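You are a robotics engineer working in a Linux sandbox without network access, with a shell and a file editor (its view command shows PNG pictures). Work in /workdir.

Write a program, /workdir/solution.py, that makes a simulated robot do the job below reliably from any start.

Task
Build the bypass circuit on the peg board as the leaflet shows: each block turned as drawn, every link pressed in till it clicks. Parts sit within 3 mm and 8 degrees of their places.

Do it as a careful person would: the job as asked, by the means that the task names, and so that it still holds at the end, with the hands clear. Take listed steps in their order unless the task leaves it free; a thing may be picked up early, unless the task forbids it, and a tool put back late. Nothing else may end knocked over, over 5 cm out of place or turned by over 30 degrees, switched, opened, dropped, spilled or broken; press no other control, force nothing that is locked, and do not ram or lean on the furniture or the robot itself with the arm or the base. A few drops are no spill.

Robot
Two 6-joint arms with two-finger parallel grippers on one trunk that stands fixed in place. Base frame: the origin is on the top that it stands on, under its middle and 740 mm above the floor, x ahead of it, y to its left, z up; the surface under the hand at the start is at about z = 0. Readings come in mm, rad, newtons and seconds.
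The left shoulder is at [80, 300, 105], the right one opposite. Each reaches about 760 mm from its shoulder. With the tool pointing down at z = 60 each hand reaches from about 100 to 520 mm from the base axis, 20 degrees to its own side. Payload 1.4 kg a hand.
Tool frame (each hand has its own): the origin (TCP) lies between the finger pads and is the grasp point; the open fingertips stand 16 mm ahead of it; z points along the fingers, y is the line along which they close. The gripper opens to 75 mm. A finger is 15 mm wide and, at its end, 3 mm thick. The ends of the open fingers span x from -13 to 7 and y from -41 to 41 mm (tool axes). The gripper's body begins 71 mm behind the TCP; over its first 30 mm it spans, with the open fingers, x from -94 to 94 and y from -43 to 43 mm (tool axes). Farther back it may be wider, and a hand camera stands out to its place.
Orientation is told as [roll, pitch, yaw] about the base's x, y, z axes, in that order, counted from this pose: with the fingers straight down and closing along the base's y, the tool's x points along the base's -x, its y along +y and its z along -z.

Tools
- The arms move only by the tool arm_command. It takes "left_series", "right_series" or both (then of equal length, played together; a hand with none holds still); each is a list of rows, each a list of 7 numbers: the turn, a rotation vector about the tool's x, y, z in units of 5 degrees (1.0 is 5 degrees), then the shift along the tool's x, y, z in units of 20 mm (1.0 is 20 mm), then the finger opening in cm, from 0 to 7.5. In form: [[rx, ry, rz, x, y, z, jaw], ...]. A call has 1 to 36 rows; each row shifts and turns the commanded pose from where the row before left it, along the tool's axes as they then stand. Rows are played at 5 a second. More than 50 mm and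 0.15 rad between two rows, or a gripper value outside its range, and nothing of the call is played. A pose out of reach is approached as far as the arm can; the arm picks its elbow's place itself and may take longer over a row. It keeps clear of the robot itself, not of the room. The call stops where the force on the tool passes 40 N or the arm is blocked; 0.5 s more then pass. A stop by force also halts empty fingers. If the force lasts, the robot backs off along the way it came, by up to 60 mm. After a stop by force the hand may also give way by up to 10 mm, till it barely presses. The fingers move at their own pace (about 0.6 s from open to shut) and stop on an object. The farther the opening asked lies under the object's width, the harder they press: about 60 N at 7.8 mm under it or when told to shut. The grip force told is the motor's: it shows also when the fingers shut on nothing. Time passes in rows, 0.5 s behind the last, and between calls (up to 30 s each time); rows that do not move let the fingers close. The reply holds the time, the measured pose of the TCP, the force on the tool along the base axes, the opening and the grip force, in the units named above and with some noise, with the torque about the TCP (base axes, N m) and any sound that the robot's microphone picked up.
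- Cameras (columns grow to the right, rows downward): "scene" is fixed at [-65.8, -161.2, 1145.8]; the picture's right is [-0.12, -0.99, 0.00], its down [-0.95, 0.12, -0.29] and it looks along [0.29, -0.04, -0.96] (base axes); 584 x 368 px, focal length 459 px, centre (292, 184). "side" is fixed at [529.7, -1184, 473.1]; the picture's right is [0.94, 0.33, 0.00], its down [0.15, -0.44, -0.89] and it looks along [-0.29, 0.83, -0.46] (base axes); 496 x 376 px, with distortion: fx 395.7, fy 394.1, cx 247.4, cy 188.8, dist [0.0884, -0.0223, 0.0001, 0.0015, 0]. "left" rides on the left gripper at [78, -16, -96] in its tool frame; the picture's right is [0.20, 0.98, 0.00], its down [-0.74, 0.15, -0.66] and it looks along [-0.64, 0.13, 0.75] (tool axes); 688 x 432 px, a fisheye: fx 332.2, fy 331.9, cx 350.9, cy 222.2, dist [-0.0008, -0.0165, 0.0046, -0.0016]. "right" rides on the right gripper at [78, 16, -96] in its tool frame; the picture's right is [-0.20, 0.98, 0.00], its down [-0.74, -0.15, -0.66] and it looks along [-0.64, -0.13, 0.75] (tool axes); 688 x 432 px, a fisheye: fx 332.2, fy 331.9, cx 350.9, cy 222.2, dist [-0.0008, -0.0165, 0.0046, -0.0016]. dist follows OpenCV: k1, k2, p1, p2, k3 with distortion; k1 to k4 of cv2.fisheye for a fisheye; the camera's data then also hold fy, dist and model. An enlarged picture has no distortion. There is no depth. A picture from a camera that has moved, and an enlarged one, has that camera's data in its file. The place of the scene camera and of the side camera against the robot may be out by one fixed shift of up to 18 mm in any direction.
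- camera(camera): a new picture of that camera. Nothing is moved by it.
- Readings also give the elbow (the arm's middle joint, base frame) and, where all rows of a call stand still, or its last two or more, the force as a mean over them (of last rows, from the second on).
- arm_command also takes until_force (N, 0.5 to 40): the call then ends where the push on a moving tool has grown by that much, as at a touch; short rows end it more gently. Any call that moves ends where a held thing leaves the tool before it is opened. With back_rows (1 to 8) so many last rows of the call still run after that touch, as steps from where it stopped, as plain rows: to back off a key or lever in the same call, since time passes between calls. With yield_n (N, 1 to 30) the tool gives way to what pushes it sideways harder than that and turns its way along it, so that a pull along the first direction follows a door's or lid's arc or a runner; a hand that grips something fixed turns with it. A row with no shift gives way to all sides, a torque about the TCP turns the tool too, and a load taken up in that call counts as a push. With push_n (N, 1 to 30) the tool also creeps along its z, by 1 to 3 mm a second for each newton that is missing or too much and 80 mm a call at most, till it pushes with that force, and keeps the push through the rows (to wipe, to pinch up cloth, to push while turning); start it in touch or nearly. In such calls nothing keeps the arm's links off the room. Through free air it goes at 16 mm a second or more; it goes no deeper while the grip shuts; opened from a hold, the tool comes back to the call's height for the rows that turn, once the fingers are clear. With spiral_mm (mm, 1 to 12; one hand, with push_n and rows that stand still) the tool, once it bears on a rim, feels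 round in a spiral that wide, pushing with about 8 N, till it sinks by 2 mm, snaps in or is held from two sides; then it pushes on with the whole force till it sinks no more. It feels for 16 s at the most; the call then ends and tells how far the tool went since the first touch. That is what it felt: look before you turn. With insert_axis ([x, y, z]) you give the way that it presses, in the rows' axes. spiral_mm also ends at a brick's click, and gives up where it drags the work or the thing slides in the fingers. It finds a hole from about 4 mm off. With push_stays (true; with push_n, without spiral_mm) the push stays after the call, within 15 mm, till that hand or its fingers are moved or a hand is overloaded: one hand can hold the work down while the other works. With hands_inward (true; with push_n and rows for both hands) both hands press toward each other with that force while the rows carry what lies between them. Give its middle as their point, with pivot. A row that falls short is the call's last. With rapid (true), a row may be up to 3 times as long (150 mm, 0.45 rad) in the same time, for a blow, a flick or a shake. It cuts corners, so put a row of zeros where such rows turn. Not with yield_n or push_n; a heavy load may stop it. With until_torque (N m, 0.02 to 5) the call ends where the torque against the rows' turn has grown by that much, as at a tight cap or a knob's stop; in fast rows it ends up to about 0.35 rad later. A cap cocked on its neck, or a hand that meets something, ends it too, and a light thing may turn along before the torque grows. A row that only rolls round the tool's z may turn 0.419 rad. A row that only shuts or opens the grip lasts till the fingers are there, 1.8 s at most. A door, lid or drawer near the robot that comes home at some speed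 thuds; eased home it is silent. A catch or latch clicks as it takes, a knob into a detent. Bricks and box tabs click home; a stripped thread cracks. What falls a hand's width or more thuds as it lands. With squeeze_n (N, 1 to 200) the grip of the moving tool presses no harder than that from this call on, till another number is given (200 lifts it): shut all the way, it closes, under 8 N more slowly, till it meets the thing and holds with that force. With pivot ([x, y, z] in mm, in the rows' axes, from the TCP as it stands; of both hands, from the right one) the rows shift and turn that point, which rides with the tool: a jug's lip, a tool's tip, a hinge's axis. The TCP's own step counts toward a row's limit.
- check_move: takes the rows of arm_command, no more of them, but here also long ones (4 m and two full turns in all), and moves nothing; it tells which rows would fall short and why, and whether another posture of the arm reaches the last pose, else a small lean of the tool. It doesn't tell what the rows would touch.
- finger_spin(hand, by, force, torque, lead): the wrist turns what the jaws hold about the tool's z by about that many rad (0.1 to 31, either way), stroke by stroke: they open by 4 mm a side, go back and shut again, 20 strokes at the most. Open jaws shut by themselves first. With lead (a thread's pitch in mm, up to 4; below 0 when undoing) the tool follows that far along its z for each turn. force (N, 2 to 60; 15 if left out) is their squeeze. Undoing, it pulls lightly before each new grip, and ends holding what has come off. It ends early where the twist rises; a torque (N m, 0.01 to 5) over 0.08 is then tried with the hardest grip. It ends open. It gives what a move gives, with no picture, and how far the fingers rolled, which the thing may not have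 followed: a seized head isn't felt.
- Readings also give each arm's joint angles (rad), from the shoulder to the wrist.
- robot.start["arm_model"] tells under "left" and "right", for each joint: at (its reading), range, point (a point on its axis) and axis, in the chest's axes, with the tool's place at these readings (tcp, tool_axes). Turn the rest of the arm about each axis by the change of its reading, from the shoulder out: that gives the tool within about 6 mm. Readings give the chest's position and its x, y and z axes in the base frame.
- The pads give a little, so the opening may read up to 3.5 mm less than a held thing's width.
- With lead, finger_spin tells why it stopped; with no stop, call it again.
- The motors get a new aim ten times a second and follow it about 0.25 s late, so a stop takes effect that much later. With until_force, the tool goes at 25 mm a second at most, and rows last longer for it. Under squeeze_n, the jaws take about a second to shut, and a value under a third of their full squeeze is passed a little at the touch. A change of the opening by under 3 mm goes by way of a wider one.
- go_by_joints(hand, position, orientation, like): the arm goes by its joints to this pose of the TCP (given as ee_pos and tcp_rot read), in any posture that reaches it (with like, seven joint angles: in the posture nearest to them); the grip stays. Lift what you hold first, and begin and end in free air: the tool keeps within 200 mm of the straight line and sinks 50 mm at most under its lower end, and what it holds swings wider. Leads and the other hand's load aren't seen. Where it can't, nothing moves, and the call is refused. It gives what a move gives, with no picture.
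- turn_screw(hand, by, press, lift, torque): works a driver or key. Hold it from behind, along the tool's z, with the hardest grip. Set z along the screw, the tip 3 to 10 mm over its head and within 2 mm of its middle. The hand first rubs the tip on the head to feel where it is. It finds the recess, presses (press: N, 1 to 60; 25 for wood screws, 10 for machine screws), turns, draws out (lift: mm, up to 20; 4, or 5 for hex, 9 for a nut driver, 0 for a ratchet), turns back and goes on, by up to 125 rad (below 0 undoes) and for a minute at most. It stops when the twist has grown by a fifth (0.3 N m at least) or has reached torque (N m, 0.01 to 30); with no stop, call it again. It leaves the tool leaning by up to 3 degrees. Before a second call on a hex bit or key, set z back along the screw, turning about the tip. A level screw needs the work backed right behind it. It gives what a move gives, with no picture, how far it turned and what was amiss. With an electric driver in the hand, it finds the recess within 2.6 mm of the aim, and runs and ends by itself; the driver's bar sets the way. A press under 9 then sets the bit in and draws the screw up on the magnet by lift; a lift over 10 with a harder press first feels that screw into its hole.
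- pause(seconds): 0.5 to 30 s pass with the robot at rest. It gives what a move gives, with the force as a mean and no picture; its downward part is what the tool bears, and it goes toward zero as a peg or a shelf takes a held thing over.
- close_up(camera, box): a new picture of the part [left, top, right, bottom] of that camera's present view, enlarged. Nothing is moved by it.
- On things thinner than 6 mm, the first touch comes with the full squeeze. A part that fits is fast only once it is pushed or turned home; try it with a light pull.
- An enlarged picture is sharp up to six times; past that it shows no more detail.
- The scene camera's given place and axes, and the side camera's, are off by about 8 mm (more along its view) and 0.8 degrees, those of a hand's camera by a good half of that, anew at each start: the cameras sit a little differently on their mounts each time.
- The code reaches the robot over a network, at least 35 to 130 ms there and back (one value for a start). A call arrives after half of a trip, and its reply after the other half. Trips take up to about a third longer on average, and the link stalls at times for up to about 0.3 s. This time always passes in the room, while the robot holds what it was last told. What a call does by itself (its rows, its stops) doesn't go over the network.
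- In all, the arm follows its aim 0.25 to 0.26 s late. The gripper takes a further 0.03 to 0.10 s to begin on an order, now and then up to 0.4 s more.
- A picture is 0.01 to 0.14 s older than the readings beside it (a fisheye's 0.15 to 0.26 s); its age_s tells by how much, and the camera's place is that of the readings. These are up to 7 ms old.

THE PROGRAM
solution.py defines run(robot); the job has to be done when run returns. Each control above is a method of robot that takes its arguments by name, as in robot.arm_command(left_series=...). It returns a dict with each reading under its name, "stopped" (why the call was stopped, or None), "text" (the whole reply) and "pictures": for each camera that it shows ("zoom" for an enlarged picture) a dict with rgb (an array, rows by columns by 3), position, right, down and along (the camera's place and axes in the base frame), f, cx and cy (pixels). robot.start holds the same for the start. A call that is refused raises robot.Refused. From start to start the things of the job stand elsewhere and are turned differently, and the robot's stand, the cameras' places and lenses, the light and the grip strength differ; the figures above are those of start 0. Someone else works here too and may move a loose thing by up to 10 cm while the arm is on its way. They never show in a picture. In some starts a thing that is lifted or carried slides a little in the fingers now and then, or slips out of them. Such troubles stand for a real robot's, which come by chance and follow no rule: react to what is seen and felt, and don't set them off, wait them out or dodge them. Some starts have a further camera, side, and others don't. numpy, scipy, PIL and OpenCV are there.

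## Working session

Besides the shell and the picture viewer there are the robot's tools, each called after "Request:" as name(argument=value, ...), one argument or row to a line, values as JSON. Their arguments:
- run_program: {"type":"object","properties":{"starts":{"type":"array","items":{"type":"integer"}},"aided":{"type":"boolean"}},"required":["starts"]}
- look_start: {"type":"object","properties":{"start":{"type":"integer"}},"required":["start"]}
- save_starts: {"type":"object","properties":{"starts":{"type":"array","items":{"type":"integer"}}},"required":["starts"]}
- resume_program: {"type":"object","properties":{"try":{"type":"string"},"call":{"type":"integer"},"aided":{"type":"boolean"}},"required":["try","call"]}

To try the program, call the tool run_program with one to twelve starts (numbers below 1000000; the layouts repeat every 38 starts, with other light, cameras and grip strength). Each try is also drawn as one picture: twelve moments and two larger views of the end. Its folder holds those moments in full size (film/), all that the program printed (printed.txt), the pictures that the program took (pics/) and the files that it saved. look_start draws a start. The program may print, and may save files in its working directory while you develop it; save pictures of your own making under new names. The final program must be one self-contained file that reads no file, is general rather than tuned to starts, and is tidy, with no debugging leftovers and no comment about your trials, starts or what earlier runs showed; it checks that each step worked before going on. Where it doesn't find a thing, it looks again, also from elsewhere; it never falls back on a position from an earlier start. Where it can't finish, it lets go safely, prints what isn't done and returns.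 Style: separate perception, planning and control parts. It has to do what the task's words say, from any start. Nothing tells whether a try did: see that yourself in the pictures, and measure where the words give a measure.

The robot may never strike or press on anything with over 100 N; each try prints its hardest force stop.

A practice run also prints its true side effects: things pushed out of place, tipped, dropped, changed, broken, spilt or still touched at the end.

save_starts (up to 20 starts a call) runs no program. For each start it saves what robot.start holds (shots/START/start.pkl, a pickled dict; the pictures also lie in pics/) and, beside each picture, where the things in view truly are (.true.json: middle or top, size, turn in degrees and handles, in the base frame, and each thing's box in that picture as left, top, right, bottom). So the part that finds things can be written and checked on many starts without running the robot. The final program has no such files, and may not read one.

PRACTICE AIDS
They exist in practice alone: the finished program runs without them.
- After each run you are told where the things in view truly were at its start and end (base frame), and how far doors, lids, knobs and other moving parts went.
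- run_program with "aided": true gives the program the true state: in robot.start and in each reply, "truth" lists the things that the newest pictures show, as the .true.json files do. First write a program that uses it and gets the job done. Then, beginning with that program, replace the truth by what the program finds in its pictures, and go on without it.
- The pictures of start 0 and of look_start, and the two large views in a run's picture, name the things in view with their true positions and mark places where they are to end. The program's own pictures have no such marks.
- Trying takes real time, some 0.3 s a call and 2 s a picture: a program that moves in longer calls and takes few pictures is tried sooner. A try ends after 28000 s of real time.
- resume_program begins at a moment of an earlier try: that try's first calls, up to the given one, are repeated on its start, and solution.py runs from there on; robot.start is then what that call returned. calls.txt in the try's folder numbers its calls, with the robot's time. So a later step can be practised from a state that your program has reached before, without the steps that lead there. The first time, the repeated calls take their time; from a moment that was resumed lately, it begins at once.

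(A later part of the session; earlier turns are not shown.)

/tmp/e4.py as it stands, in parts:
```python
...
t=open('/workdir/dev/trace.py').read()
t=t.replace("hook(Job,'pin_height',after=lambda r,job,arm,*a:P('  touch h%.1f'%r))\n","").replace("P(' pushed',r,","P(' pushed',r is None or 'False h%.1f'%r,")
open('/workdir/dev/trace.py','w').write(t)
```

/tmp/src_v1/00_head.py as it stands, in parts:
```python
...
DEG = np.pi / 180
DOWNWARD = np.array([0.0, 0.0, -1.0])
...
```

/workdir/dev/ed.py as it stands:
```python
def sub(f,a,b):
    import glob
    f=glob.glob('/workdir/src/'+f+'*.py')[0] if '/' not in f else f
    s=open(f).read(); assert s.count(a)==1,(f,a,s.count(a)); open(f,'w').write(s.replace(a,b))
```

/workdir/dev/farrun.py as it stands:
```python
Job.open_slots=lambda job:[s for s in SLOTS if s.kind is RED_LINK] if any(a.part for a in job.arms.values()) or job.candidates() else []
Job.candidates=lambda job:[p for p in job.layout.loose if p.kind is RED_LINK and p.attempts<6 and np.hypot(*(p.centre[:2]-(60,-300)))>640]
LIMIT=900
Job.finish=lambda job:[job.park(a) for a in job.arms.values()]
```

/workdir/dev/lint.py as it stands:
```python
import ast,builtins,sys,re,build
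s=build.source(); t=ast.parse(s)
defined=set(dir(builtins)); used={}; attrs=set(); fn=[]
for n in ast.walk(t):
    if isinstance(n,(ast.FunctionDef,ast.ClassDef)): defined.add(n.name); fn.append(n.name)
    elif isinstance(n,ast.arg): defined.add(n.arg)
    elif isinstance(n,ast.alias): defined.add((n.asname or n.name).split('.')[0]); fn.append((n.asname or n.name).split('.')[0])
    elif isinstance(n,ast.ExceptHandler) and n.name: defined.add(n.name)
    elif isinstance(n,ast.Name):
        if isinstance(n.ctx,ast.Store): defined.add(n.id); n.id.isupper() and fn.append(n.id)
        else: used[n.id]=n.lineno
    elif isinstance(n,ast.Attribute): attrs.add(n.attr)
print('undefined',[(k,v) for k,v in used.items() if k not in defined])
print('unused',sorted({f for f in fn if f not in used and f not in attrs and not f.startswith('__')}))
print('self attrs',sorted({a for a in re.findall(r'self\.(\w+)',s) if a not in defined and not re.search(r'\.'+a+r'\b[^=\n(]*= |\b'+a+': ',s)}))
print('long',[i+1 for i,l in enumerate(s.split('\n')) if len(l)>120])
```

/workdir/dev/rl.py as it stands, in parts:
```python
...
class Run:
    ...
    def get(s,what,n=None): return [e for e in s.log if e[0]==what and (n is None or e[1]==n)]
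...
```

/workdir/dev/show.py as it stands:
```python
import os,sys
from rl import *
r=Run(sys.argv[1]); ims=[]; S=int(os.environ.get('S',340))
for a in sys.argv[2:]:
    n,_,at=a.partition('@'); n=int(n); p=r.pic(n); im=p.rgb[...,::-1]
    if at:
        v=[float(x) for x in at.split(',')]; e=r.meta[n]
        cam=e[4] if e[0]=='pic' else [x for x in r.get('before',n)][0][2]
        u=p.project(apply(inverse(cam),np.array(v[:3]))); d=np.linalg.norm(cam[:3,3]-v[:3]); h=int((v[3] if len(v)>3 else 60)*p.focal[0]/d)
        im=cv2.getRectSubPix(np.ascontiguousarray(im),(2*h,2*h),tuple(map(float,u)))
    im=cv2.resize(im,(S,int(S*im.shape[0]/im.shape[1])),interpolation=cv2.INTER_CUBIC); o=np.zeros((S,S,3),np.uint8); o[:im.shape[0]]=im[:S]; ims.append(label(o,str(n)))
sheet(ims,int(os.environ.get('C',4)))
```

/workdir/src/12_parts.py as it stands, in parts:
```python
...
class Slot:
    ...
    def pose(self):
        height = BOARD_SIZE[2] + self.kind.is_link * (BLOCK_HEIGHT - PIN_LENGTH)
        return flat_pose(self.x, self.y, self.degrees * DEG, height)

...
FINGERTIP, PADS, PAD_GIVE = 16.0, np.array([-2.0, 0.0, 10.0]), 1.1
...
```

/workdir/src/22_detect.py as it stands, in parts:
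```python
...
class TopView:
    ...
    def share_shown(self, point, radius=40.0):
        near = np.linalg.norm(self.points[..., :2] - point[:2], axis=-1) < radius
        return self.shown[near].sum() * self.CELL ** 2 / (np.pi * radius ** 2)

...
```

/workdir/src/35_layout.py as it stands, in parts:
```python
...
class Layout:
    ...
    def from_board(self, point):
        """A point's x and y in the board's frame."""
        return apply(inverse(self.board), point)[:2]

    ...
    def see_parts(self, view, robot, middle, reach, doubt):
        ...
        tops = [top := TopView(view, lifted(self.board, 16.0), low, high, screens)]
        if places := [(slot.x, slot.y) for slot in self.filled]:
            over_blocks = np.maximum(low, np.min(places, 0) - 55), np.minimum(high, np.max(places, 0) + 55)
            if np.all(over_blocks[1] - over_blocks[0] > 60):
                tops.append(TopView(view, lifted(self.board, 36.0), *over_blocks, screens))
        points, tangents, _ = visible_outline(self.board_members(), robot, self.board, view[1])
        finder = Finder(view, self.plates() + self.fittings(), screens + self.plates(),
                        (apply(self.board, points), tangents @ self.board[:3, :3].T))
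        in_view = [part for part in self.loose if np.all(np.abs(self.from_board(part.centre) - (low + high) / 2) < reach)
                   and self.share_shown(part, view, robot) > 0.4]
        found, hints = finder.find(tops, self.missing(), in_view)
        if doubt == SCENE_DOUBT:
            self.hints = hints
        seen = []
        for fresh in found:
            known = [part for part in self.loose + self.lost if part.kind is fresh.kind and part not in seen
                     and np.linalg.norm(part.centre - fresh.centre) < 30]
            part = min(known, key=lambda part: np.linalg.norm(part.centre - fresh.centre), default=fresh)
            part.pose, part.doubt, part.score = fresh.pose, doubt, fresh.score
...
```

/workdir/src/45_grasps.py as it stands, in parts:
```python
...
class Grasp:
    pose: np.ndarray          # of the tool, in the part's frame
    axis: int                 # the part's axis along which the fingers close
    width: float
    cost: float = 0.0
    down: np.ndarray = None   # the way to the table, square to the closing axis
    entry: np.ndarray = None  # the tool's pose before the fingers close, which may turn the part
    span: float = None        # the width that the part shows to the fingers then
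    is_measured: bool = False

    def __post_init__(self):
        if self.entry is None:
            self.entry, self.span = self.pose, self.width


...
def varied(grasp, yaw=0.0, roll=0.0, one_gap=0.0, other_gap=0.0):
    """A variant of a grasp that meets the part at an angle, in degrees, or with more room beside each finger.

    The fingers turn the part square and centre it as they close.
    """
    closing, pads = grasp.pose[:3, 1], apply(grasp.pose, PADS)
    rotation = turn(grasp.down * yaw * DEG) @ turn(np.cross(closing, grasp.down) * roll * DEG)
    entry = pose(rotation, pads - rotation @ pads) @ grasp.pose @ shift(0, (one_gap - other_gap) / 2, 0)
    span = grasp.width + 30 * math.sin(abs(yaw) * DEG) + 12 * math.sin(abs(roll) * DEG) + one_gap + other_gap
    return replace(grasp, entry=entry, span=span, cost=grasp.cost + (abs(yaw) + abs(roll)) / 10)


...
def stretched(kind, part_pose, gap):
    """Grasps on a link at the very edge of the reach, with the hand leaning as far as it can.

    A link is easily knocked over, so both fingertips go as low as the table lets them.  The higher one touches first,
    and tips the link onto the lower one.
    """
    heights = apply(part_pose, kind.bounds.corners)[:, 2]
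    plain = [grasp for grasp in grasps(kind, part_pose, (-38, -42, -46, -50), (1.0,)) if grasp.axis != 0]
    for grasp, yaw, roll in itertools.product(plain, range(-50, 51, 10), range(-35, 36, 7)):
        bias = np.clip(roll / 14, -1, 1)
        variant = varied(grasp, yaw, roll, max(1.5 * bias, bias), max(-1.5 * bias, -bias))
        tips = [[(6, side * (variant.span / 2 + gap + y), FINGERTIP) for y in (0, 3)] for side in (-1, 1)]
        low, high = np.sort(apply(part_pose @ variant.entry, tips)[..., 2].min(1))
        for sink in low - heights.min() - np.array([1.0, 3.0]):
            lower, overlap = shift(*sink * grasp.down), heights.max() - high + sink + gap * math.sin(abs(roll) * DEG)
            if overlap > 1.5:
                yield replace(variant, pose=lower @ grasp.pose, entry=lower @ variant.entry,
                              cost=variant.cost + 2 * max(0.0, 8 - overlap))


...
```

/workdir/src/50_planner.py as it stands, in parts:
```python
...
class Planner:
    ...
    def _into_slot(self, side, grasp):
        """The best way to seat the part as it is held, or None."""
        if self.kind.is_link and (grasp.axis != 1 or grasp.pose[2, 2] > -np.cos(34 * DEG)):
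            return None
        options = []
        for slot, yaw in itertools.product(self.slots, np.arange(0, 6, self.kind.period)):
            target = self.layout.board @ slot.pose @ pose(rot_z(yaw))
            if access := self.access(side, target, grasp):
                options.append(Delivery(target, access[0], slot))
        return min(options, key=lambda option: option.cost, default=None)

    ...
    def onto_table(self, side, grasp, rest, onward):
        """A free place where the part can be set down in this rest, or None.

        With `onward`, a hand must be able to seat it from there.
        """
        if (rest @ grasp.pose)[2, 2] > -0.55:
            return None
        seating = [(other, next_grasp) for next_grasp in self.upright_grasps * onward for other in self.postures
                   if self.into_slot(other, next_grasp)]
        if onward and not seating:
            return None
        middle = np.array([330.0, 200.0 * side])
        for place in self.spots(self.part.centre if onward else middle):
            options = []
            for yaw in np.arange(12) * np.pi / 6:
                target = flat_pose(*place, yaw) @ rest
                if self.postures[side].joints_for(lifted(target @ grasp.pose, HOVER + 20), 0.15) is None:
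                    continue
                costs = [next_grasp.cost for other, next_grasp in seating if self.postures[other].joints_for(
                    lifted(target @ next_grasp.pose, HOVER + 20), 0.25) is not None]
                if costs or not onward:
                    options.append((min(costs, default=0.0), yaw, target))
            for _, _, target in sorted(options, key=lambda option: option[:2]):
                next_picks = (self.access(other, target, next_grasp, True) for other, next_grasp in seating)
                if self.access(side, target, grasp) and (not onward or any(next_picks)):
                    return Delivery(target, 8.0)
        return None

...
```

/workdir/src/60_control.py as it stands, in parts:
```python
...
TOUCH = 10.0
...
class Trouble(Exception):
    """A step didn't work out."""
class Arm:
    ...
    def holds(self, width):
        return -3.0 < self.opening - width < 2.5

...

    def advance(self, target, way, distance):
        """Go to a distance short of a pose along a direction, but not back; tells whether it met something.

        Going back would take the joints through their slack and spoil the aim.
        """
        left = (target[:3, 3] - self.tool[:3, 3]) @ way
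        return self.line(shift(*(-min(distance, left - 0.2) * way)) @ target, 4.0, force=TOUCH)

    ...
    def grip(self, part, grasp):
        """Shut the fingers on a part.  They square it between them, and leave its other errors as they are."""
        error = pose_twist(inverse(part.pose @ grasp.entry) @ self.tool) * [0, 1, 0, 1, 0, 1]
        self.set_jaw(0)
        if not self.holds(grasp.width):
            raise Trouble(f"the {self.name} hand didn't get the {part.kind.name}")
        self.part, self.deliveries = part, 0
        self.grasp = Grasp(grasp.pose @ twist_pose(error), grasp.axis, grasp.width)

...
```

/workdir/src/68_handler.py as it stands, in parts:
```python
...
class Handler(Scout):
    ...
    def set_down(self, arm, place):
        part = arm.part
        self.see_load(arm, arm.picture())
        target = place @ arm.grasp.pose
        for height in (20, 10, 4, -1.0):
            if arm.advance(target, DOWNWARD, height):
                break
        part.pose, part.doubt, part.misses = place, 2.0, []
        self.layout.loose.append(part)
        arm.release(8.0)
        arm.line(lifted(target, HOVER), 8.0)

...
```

```bash
cd /workdir/runs; for s in 33 71 109 147; do echo == $s; sed -n '/SETUP/,$p' 037_start$s/out.txt | grep -v " m \[\|forget\|SETUP" | cut -c1-170; done
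```

```text
== 33
  52  131  plan 9s 3 ('R', 'lon(730,-311,12 up 132 s222)', 'axis', 1, 'g6.5 c18.4 care2')
  56  167   parts p56 1s lon(731,-314,13 up 131 s238) lon(747,-249,14 up 38 s201)
  56  167  plan 3s 1 ('R', 'lon(731,-314,13 up 131 s238)', 'axis', 1, 'g6.5 c15.8 care2')
  61  177   grip off [-0.1  0.2 -0.1  0.4  0.6  0. ]
  66  181   load p65 10.6 new [-0.5 -0.7  0.3  0.8  0.1  2.2]
  68  190  SETDOWN [ 252.8 -263.6    0. ] up
  75  197    ! stopped in row 3 (right hand): touch  10.0 [[-0.2, 1.7, 3.1]]
  77  200  plan 7s 2 ('R', 'lon(747,-249,14 up 38 s201)', 'axis', 1, 'g11.0 c22.6 care2')
  81  215   parts p81 1s lon(748,-248,14 up 40 s188)
  81  215  plan 3s 1 ('R', 'lon(748,-248,14 up 40 s188)', 'axis', 1, 'g11.0 c20.9 care2')
  86  225   grip off [-0.3  0.1 -0.2 -0.5  1.3 -0.1]
  91  229   load p90 11.0 new [-0.8  0.5 -0.9 -1.1  0.2 -0.7]
  93  238  SETDOWN [ 252.7 -376.7    0. ] up
 102  249  plan 2s 1 ('R', 'lon(735,-478,12 up 105 s161)', 'axis', 1, 'g20.1 c31.0 care2')
 106  262   parts p106 1s lon(735,-479,14 up 105 s159)
 106  262  plan 2s 1 ('R', 'lon(735,-479,14 up 105 s159)', 'axis', 1, 'g19.7 c28.5 care2')
 111  271   grip off [ 0.3  0.2 -0.2  0.5 -1.  -0.2]
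 112  272  RECOVER the right hand didn't get the long link [(74.9, array([-105.6,  489.1,  156.9])), (0.0, array([ 727. , -472.8,   23.3]))]
 116  276  plan 5s 1 ('R', 'lon(735,-479,14 up 105 s159)', 'axis', 1, 'g19.4 c29.8 care2')
 119  283   parts p119 1s lon(756,-471,8 up 106 s93)
 119  283  plan 10s 1 None
 119  283  RECOVER no grasp was found on the long link [(74.9, array([-105.6,  489.1,  156.9])), (67.3, array([ 706.2, -455.3,   45.2]))]
 122  297  plan 15s 1 None
 122  297  RECOVER there is no way to take the long link [(74.9, array([-105.6,  489.1,  156.9])), (67.3, array([ 688.8, -443.1,   62. ]))]
 124  313  INSPECT [ 756.4 -470.8    8.5]
 127  318   parts p127 1s lon(760,-475,4 lie 107 s164)
 129  329  END real 389
== 71
  52  125  plan 12s 3 ('R', 'lon(730,-320,12 up 131 s127)', 'axis', 1, 'g6.5 c18.2 care2')
  56  159   parts p56 1s lon(729,-320,11 up 131 s237) lon(748,-256,10 up 39 s180)
  56  159  plan 3s 1 ('R', 'lon(729,-320,11 up 131 s237)', 'axis', 1, 'g8.0 c18.8 care2')
  61  170   grip off [ 0.2 -0.2  0.  -1.1  0.5 -0.2]
  66  174   load p65 13.6 new NONE
  68  183  SETDOWN [ 252.7 -266.3    0. ] up
  71  184   load p70 13.4 new NONE
  77  193  plan 5s 2 ('R', 'lon(748,-256,10 up 39 s180)', 'axis', 1, 'g11.0 c24.7 care2')
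  81  208   parts p81 1s lon(748,-256,13 up 39 s208)
  81  208  plan 4s 1 ('R', 'lon(748,-256,13 up 39 s208)', 'axis', 1, 'g11.0 c22.2 care2')
  86  218   grip off [ 0.1 -0.8 -0.6 -4.7 -0.3  1.4]
  91  222   load p90 13.4 new [ 0.  -0.   0.2 -1.8  0.1  2.6]
  93  231  SETDOWN [ 251.8 -351.1    0. ] up
  99  238    ! stopped in row 3 (right hand): the force on the tool passed its limit at 40 N (the readings are from after the stop)  10.0 [[-0.8, 0.2, 2.1]]
 101  240  plan 2s 1 ('R', 'lon(733,-487,12 up 104 s122)', 'axis', 1, 'g20.7 c31.4 care2')
 105  251   parts p105 1s lon(732,-485,11 up 105 s133)
 105  251  plan 2s 1 ('R', 'lon(732,-485,11 up 105 s133)', 'axis', 1, 'g14.8 c25.9 care2')
 110  260   grip off [-0.1  0.3  0.  -0.9  0.1 -0.7]
 111  262  RECOVER the right hand didn't get the long link [(75.0, array([-106.5,  490.8,  150.4])), (14.6, array([ 723.6, -479.2,   19.7]))]
 115  266  plan 5s 1 ('R', 'lon(732,-485,11 up 105 s133)', 'axis', 1, 'g14.4 c26.4 care2')
 118  273   parts p118 1s
 118  273  LOSE lon(732,-485,11 up 105 s133)
 118  273  RECOVER the long link isn't where it was [(75.0, array([-106.5,  490.8,  150.4])), (65.6, array([ 706.1, -461.4,   44.1]))]
 121  278  INSPECT [ 731.9 -485.2   11.1]
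 124  282   parts p124 1s
 126  293  END real 336
== 109
  52  130  plan 8s 3 ('R', 'lon(747,-249,12 up 40 s214)', 'axis', 1, 'g11.0 c21.3 care2')
  55  165   parts p55 1s lon(732,-309,13 up 133 s246) lon(749,-245,13 up 40 s190)
  55  165  plan 3s 1 ('R', 'lon(749,-245,13 up 40 s190)', 'axis', 1, 'g11.0 c21.7 care2')
  60  175   grip off [-0.4  0.2  0.1  0.9  1.  -0.4]
  65  179   load p64 10.8 new [ 0.5 -3.5 -0.6  4.9 -0.1  3.4]
  67  187  SETDOWN [ 253.2 -263.1    0. ] up
  76  198  plan 7s 2 ('R', 'lon(732,-309,13 up 133 s246)', 'axis', 1, 'g8.0 c20.2 care2')
  81  212   parts p81 1s lon(732,-314,12 up 131 s247)
  81  212  plan 3s 1 ('R', 'lon(732,-314,12 up 131 s247)', 'axis', 1, 'g8.0 c19.4 care2')
  86  223   grip off [-0.2 -0.7  0.3 -3.7  0.9  2.3]
  91  227   load p90 13.6 new NONE
  93  235  SETDOWN [ 252.9 -347.9    0. ] up
  96  236   load p95 13.3 new NONE
 102  246  plan 2s 1 ('R', 'lon(735,-479,12 up 105 s188)', 'axis', 1, 'g20.9 c31.6 care2')
 106  257   parts p106 1s lon(735,-479,12 up 105 s144)
 106  257  plan 2s 1 ('R', 'lon(735,-479,12 up 105 s144)', 'axis', 1, 'g14.8 c25.4 care2')
 111  268   grip off [ 0.1 -0.6 -0.  -2.1  0.1  0.4]
 112  269  RECOVER the right hand didn't get the long link [(74.9, array([-105.4,  490.7,  154.8])), (14.7, array([ 727.6, -474.1,   22.4]))]
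 116  274  plan 5s 1 ('R', 'lon(735,-479,12 up 105 s144)', 'axis', 1, 'g14.9 c26.5 care2')
 119  281   parts p119 1s
 119  281  LOSE lon(735,-479,12 up 105 s144)
 119  281  RECOVER the long link isn't where it was [(74.9, array([-105.4,  490.7,  154.8])), (65.5, array([ 707.2, -449.4,   48. ]))]
 122  285  INSPECT [ 734.8 -479.4   12.4]
 125  289   parts p125 1s lon(724,-485,4 lie 96 s150)
 125  289  plan 5s 1 None
 125  289  RECOVER there is no way to take the long link [(74.9, array([-105.3,  490.7,  154.8])), (74.5, array([ 589.9, -401.3,  136.2]))]
 127  296  INSPECT [ 723.9 -484.7    4.1]
 130  299   parts p130 1s lon(725,-485,3 lie 99 s164)
 132  310  END real 362
== 147
  52  127  plan 8s 3 ('R', 'lon(747,-251,12 up 41 s72)', 'axis', 1, 'g11.0 c22.4 care2')
  56  166   parts p56 2s lon(729,-313,9 up 132 s189) lon(745,-250,9 up 40 s178)
  56  166  plan 3s 1 ('R', 'lon(745,-250,9 up 40 s178)', 'axis', 1, 'g12.2 c22.7 care2')
  61  176   grip off [-0.4  0.2  0.2  2.6  1.4 -0.4]
  66  180   load p65 13.3 new [ -1.1   4.5  -0.2 -10.1   0.6   1. ]
  68  189  SETDOWN [ 252.6 -264.1    0. ] up
  75  196    ! stopped in row 3 (right hand): touch  10.0 [[-0.7, -0.3, 0.4]]
  77  199  plan 7s 2 ('R', 'lon(729,-313,9 up 132 s189)', 'axis', 1, 'g10.4 c21.8 care2')
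  81  214   parts p81 1s lon(728,-315,12 up 131 s249)
  81  214  plan 3s 1 ('R', 'lon(728,-315,12 up 131 s249)', 'axis', 1, 'g8.0 c17.7 care2')
  86  224   grip off [ 0.1 -0.2  0.4 -1.   0.7  0.7]
  91  228   load p90 13.7 new [-0.2 -1.4 -0.1 -2.4  0.5  5.3]
  93  236  SETDOWN [ 252.2 -349.     0. ] up
 102  246  plan 2s 1 ('R', 'lon(734,-481,12 up 105 s87)', 'axis', 1, 'g20.8 c31.1 care2')
 106  257   parts p106 1s lon(732,-477,10 up 105 s170)
 106  257  plan 2s 1 ('R', 'lon(732,-477,10 up 105 s170)', 'axis', 1, 'g18.5 c30.9 care2')
 111  267   grip off [-0.1  0.2 -0.   0.6 -0.2 -0.8]
 112  268  RECOVER the right hand didn't get the long link [(74.9, array([-111.7,  488.8,  154.2])), (14.8, array([ 724.9, -469.9,   21.3]))]
 116  273  plan 4s 1 ('R', 'lon(732,-477,10 up 105 s170)', 'axis', 1, 'g19.1 c31.7 care2')
 119  280   parts p119 1s
 119  280  LOSE lon(732,-477,10 up 105 s170)
 119  280  RECOVER the long link isn't where it was [(74.9, array([-111.7,  488.8,  154.2])), (66.7, array([ 703. , -452.1,   42. ]))]
 122  285  INSPECT [ 732.1 -476.8   10.2]
 125  288   parts p125 2s lon(747,-477,4 lie 107 s154)
 125  288  plan 5s 1 None
 125  288  RECOVER there is no way to take the long link [(74.9, array([-111.7,  488.8,  154.2])), (74.9, array([ 583.9, -397.9,  137. ]))]
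 127  296  INSPECT [ 746.9 -477.1    3.9]
 130  298   parts p130 1s lon(747,-477,4 lie 106 s158)
 132  311  END real 367
```

```bash
cd /workdir/dev; export OMP_NUM_THREADS=1; python3 - <<'E'
from ed import sub
sub('45','''    is_measured: bool = False
''','''    roll: float = 0.0         # degrees by which the fingers meet it askew, one higher than the other
    is_measured: bool = False
''')
sub('45','return replace(grasp, entry=entry, span=span, cost=','return replace(grasp, entry=entry, span=span, roll=roll, cost=')
sub('45','''
    A link is easily knocked over, so both fingertips go as low as the table lets them.  The higher one touches first,
    and tips the link onto the lower one.
''','''
    A link is easily knocked over, so the fingertips go as low as the table lets them.
''')
sub('45','''        bias = np.clip(roll / 14, -1, 1)
        variant = varied(grasp, yaw, roll, max(1.5 * bias, bias), max(-1.5 * bias, -bias))
''','''        variant = varied(grasp, yaw, roll, -abs(roll) / 20, -abs(roll) / 20)
''')
sub('45','np.array([1.0, 3.0])','np.array([0.0, 2.0])')
sub('50','> -0.55:','> -0.5:')
sub('50','''        if self.kind.is_link and (grasp.axis != 1 or grasp.pose[2, 2] > -np.cos(34 * DEG)):''',
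'''        if self.kind.is_link and (abs(grasp.pose[1, 1]) < np.cos(8 * DEG) or grasp.pose[2, 2] > -np.cos(34 * DEG)):''')
sub('60','''        """Shut the fingers on a part.  They square it between them, and leave its other errors as they are."""
''','''        """Shut the fingers on a part.

        They square it between them, unless it jams across its corners, and leave its other errors as they are.
        """
''')
sub('60','''        if not self.holds(grasp.width):
            raise Trouble(f"the {self.name} hand didn't get''','''        if grasp.roll and 1.2 < self.opening + PAD_GIVE - grasp.width < 5.5:
            grasp = Grasp(varied(grasp, roll=grasp.roll).entry, grasp.axis, self.opening + PAD_GIVE)
        if not self.holds(grasp.width):
            raise Trouble(f"the {self.name} hand didn't get''')
sub('60','def advance(self, target, way, distance):','def advance(self, target, way, distance, step=4.0):')
sub('60','@ target, 4.0, force=TOUCH)','@ target, step, force=TOUCH)')
sub('68','''            if arm.advance(target, DOWNWARD, height):
                break
        part.pose''','''            if arm.advance(target, DOWNWARD, height, 2.0):
                break
        part.pose''')
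sub('35','''        in_view = [part for part in self.loose if np.all(np.abs(self.from_board(part.centre) - (low + high) / 2) < reach)
                   and self.share_shown(part, view, robot) > 0.4]
''','''        in_view = [part for part in self.loose if self.share_shown(part, view, robot) > 0.4
                   and np.all(np.abs(self.from_board(part.centre) - self.from_board(middle)) < reach)]
''')
E
python3 reach.py; python3 build.py trace.py farrun.py; python3 lint.py; cat > t.py <<'E'
from rl import *
R=Run('037_start147')
last=None
for e in R.get('truth'):
    s=[(t['centre'],t['tilt']) for t in e[2] if t['name']=='short link' and math.dist(t['centre'][:2],(310,-385))<60]
    if s!=last and s: print(e[1],s); last=s
E
python3 t.py;  sed -n '/SETUP/,$p' ../runs/037_start147/calls.txt | head -3; S=420 C=4 python3 show.py 037_start71 65 66 90 91
```

```text
lon(730,-313,12 up 132 s221) r669 4
  care | 2 | 307 | 1.8s | lean47 yt29 [-0. 12.] cl2.6 c9.3 e0.78 sp3 | lean47 yt22 [ 2. 11.] cl4.6 c10.0 e0.68 sp2
  care | 3 | 726 | 1.9s | lean47 yt29 [-0. 12.] cl2.6 c9.3 e0.78 sp3 | lean47 yt22 [ 2. 11.] cl4.6 c10.0 e0.68 sp2
lon(720,-322,6 lie 132 s221) r660 6
  care | 2 | 98 | 0.6s | lean48 yt15 [-0.  6.] cl2.5 c12.0 e0.59 sp2 | lean48 yt15 [-0.  6.] cl2.6 c12.8 e0.62 sp2
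  care | 3 | 241 | 0.7s | lean50 yt1 [2. 2.] cl4.0 c10.2 e0.74 sp10 | lean47 yt1 [2. 2.] cl4.6 c10.3 e0.67 sp15
lon(739,-305,6 lie 132 s221) r679 4
  care | 2 | 13 | 0.5s | lean50 yt22 [-1. 11.] cl2.1 c21.0 e0.74 sp7 | lean47 yt29 [-0. 11.] cl2.5 c21.0 e0.63 sp3
  care | 3 | 74 | 0.5s | lean51 yt8 [-1.  4.] cl2.4 c13.4 e0.60 sp11 | lean51 yt1 [1. 2.] cl2.6 c13.7 e0.59 sp15
lon(734,-480,12 up 105 s161) r697 2
  care | 2 | 62 | 1.0s | lean53 yt36 [-0. 15.] cl2.7 c16.9 e0.66 sp3 | lean51 yt36 [-0. 15.] cl2.7 c17.5 e0.56 sp3
  care | 3 | 110 | 1.0s | lean53 yt36 [-0. 15.] cl2.7 c16.9 e0.66 sp3 | lean51 yt36 [-0. 15.] cl2.7 c17.5 e0.56 sp3
lon(722,-483,6 lie 105 s161) r687 2
  care | 2 | 1 | 0.4s | lean53 yt29 [-0. 12.] cl2.8 c25.7 e0.56 sp3
  care | 3 | 1 | 0.4s | lean53 yt29 [-0. 12.] cl2.8 c25.7 e0.56 sp3
lon(746,-477,6 lie 105 s161) r708 2
lon(747,-250,12 up 41 s96) r688 2
  care | 2 | 18 | 1.3s | lean47 yt-22 [11.  2.] cl3.7 c14.1 e0.64 sp2 | lean47 yt-22 [ 9. -0.] cl1.7 c15.2 e0.65 sp2
  care | 3 | 122 | 1.3s | lean47 yt-22 [11.  2.] cl3.7 c14.1 e0.64 sp2 | lean47 yt-22 [ 9. -0.] cl1.7 c15.2 e0.65 sp2
lon(739,-240,6 lie 41 s96) r681 3
  care | 3 | 5 | 0.5s | lean51 yt6 [2. 6.] cl2.2 c16.9 e0.65 sp16 | lean51 yt6 [-0.  4.] cl0.8 c18.4 e0.66 sp16
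lon(755,-259,6 lie 41 s96) r696 2
  care | 3 | 1 | 0.4s | lean52 yt13 [-0. 10.] cl2.7 c29.2 e0.56 sp24
2742 lines
undefined []
unused ['run']
self attrs []
long []
2 [([343.0, -369.0, 9.0], 0)]
106 [([285.0, -406.0, 6.0], 90)]
```

View /tmp/o.png

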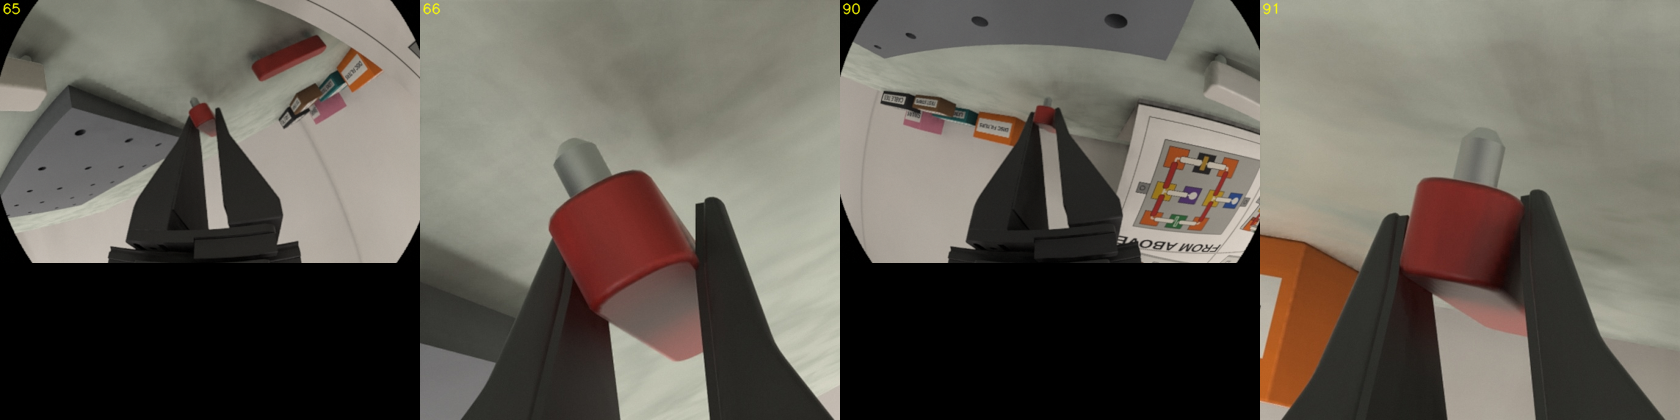

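```bash
cd /workdir; ls; ls dev; wc -l src/*; ls runs | tail -20
```

```text
dev
pics
runs
shots
solution.py
src
start0
__pycache__
allscenes.py
boardfit.pkl
boardfit2.pkl
build.py
data.py
dims.py
ed.py
ends.py
ends2.py
env.py
errm.py
errm2.py
errm3.py
errm4.py
errm5.py
escape.py
exp1.py
exp2.py
exp3.py
exp4.py
exp5.py
expbase.py
far.py
farrun.py
fing0.py
fing1.py
fitboard.py
hand.py
hints.py
inhand.py
kin.py
lib0.py
linkm.py
lint.py
loads.py
m1.png
m2.png
miss.py
miss2.py
mont.py
nopath.py
ortho0.py
plan33.py
plansim.py
pushes.py
pushtruth.py
reach.py
refit.py
reparts.py
rl.py
runscene.py
sag.py
scenes.py
selfm.py
selfm2.py
selfm3.py
selfm4.py
servo.py
show.py
showlog.py
stats.py
stress.py
t.py
t2.py
t3.py
t4.py
t5.py
tableortho.py
tight.py
trace.py
trench.py
why.py
   139 src/00_head.py
   152 src/10_shapes.py
   187 src/12_parts.py
   157 src/15_arm.py
   217 src/20_vision.py
   279 src/22_detect.py
   269 src/35_layout.py
   161 src/40_room.py
   136 src/45_grasps.py
   228 src/50_planner.py
   197 src/60_control.py
   206 src/65_scout.py
   145 src/68_handler.py
   177 src/70_job.py
  2650 total
032_start30
032_start31
032_start32
032_start33
032_start34
032_start35
032_start36
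032_start37
034_start33
035_start109
035_start147
035_start33
035_start71
036_start109
036_start33
036_start71
037_start109
037_start147
037_start33
037_start71
```

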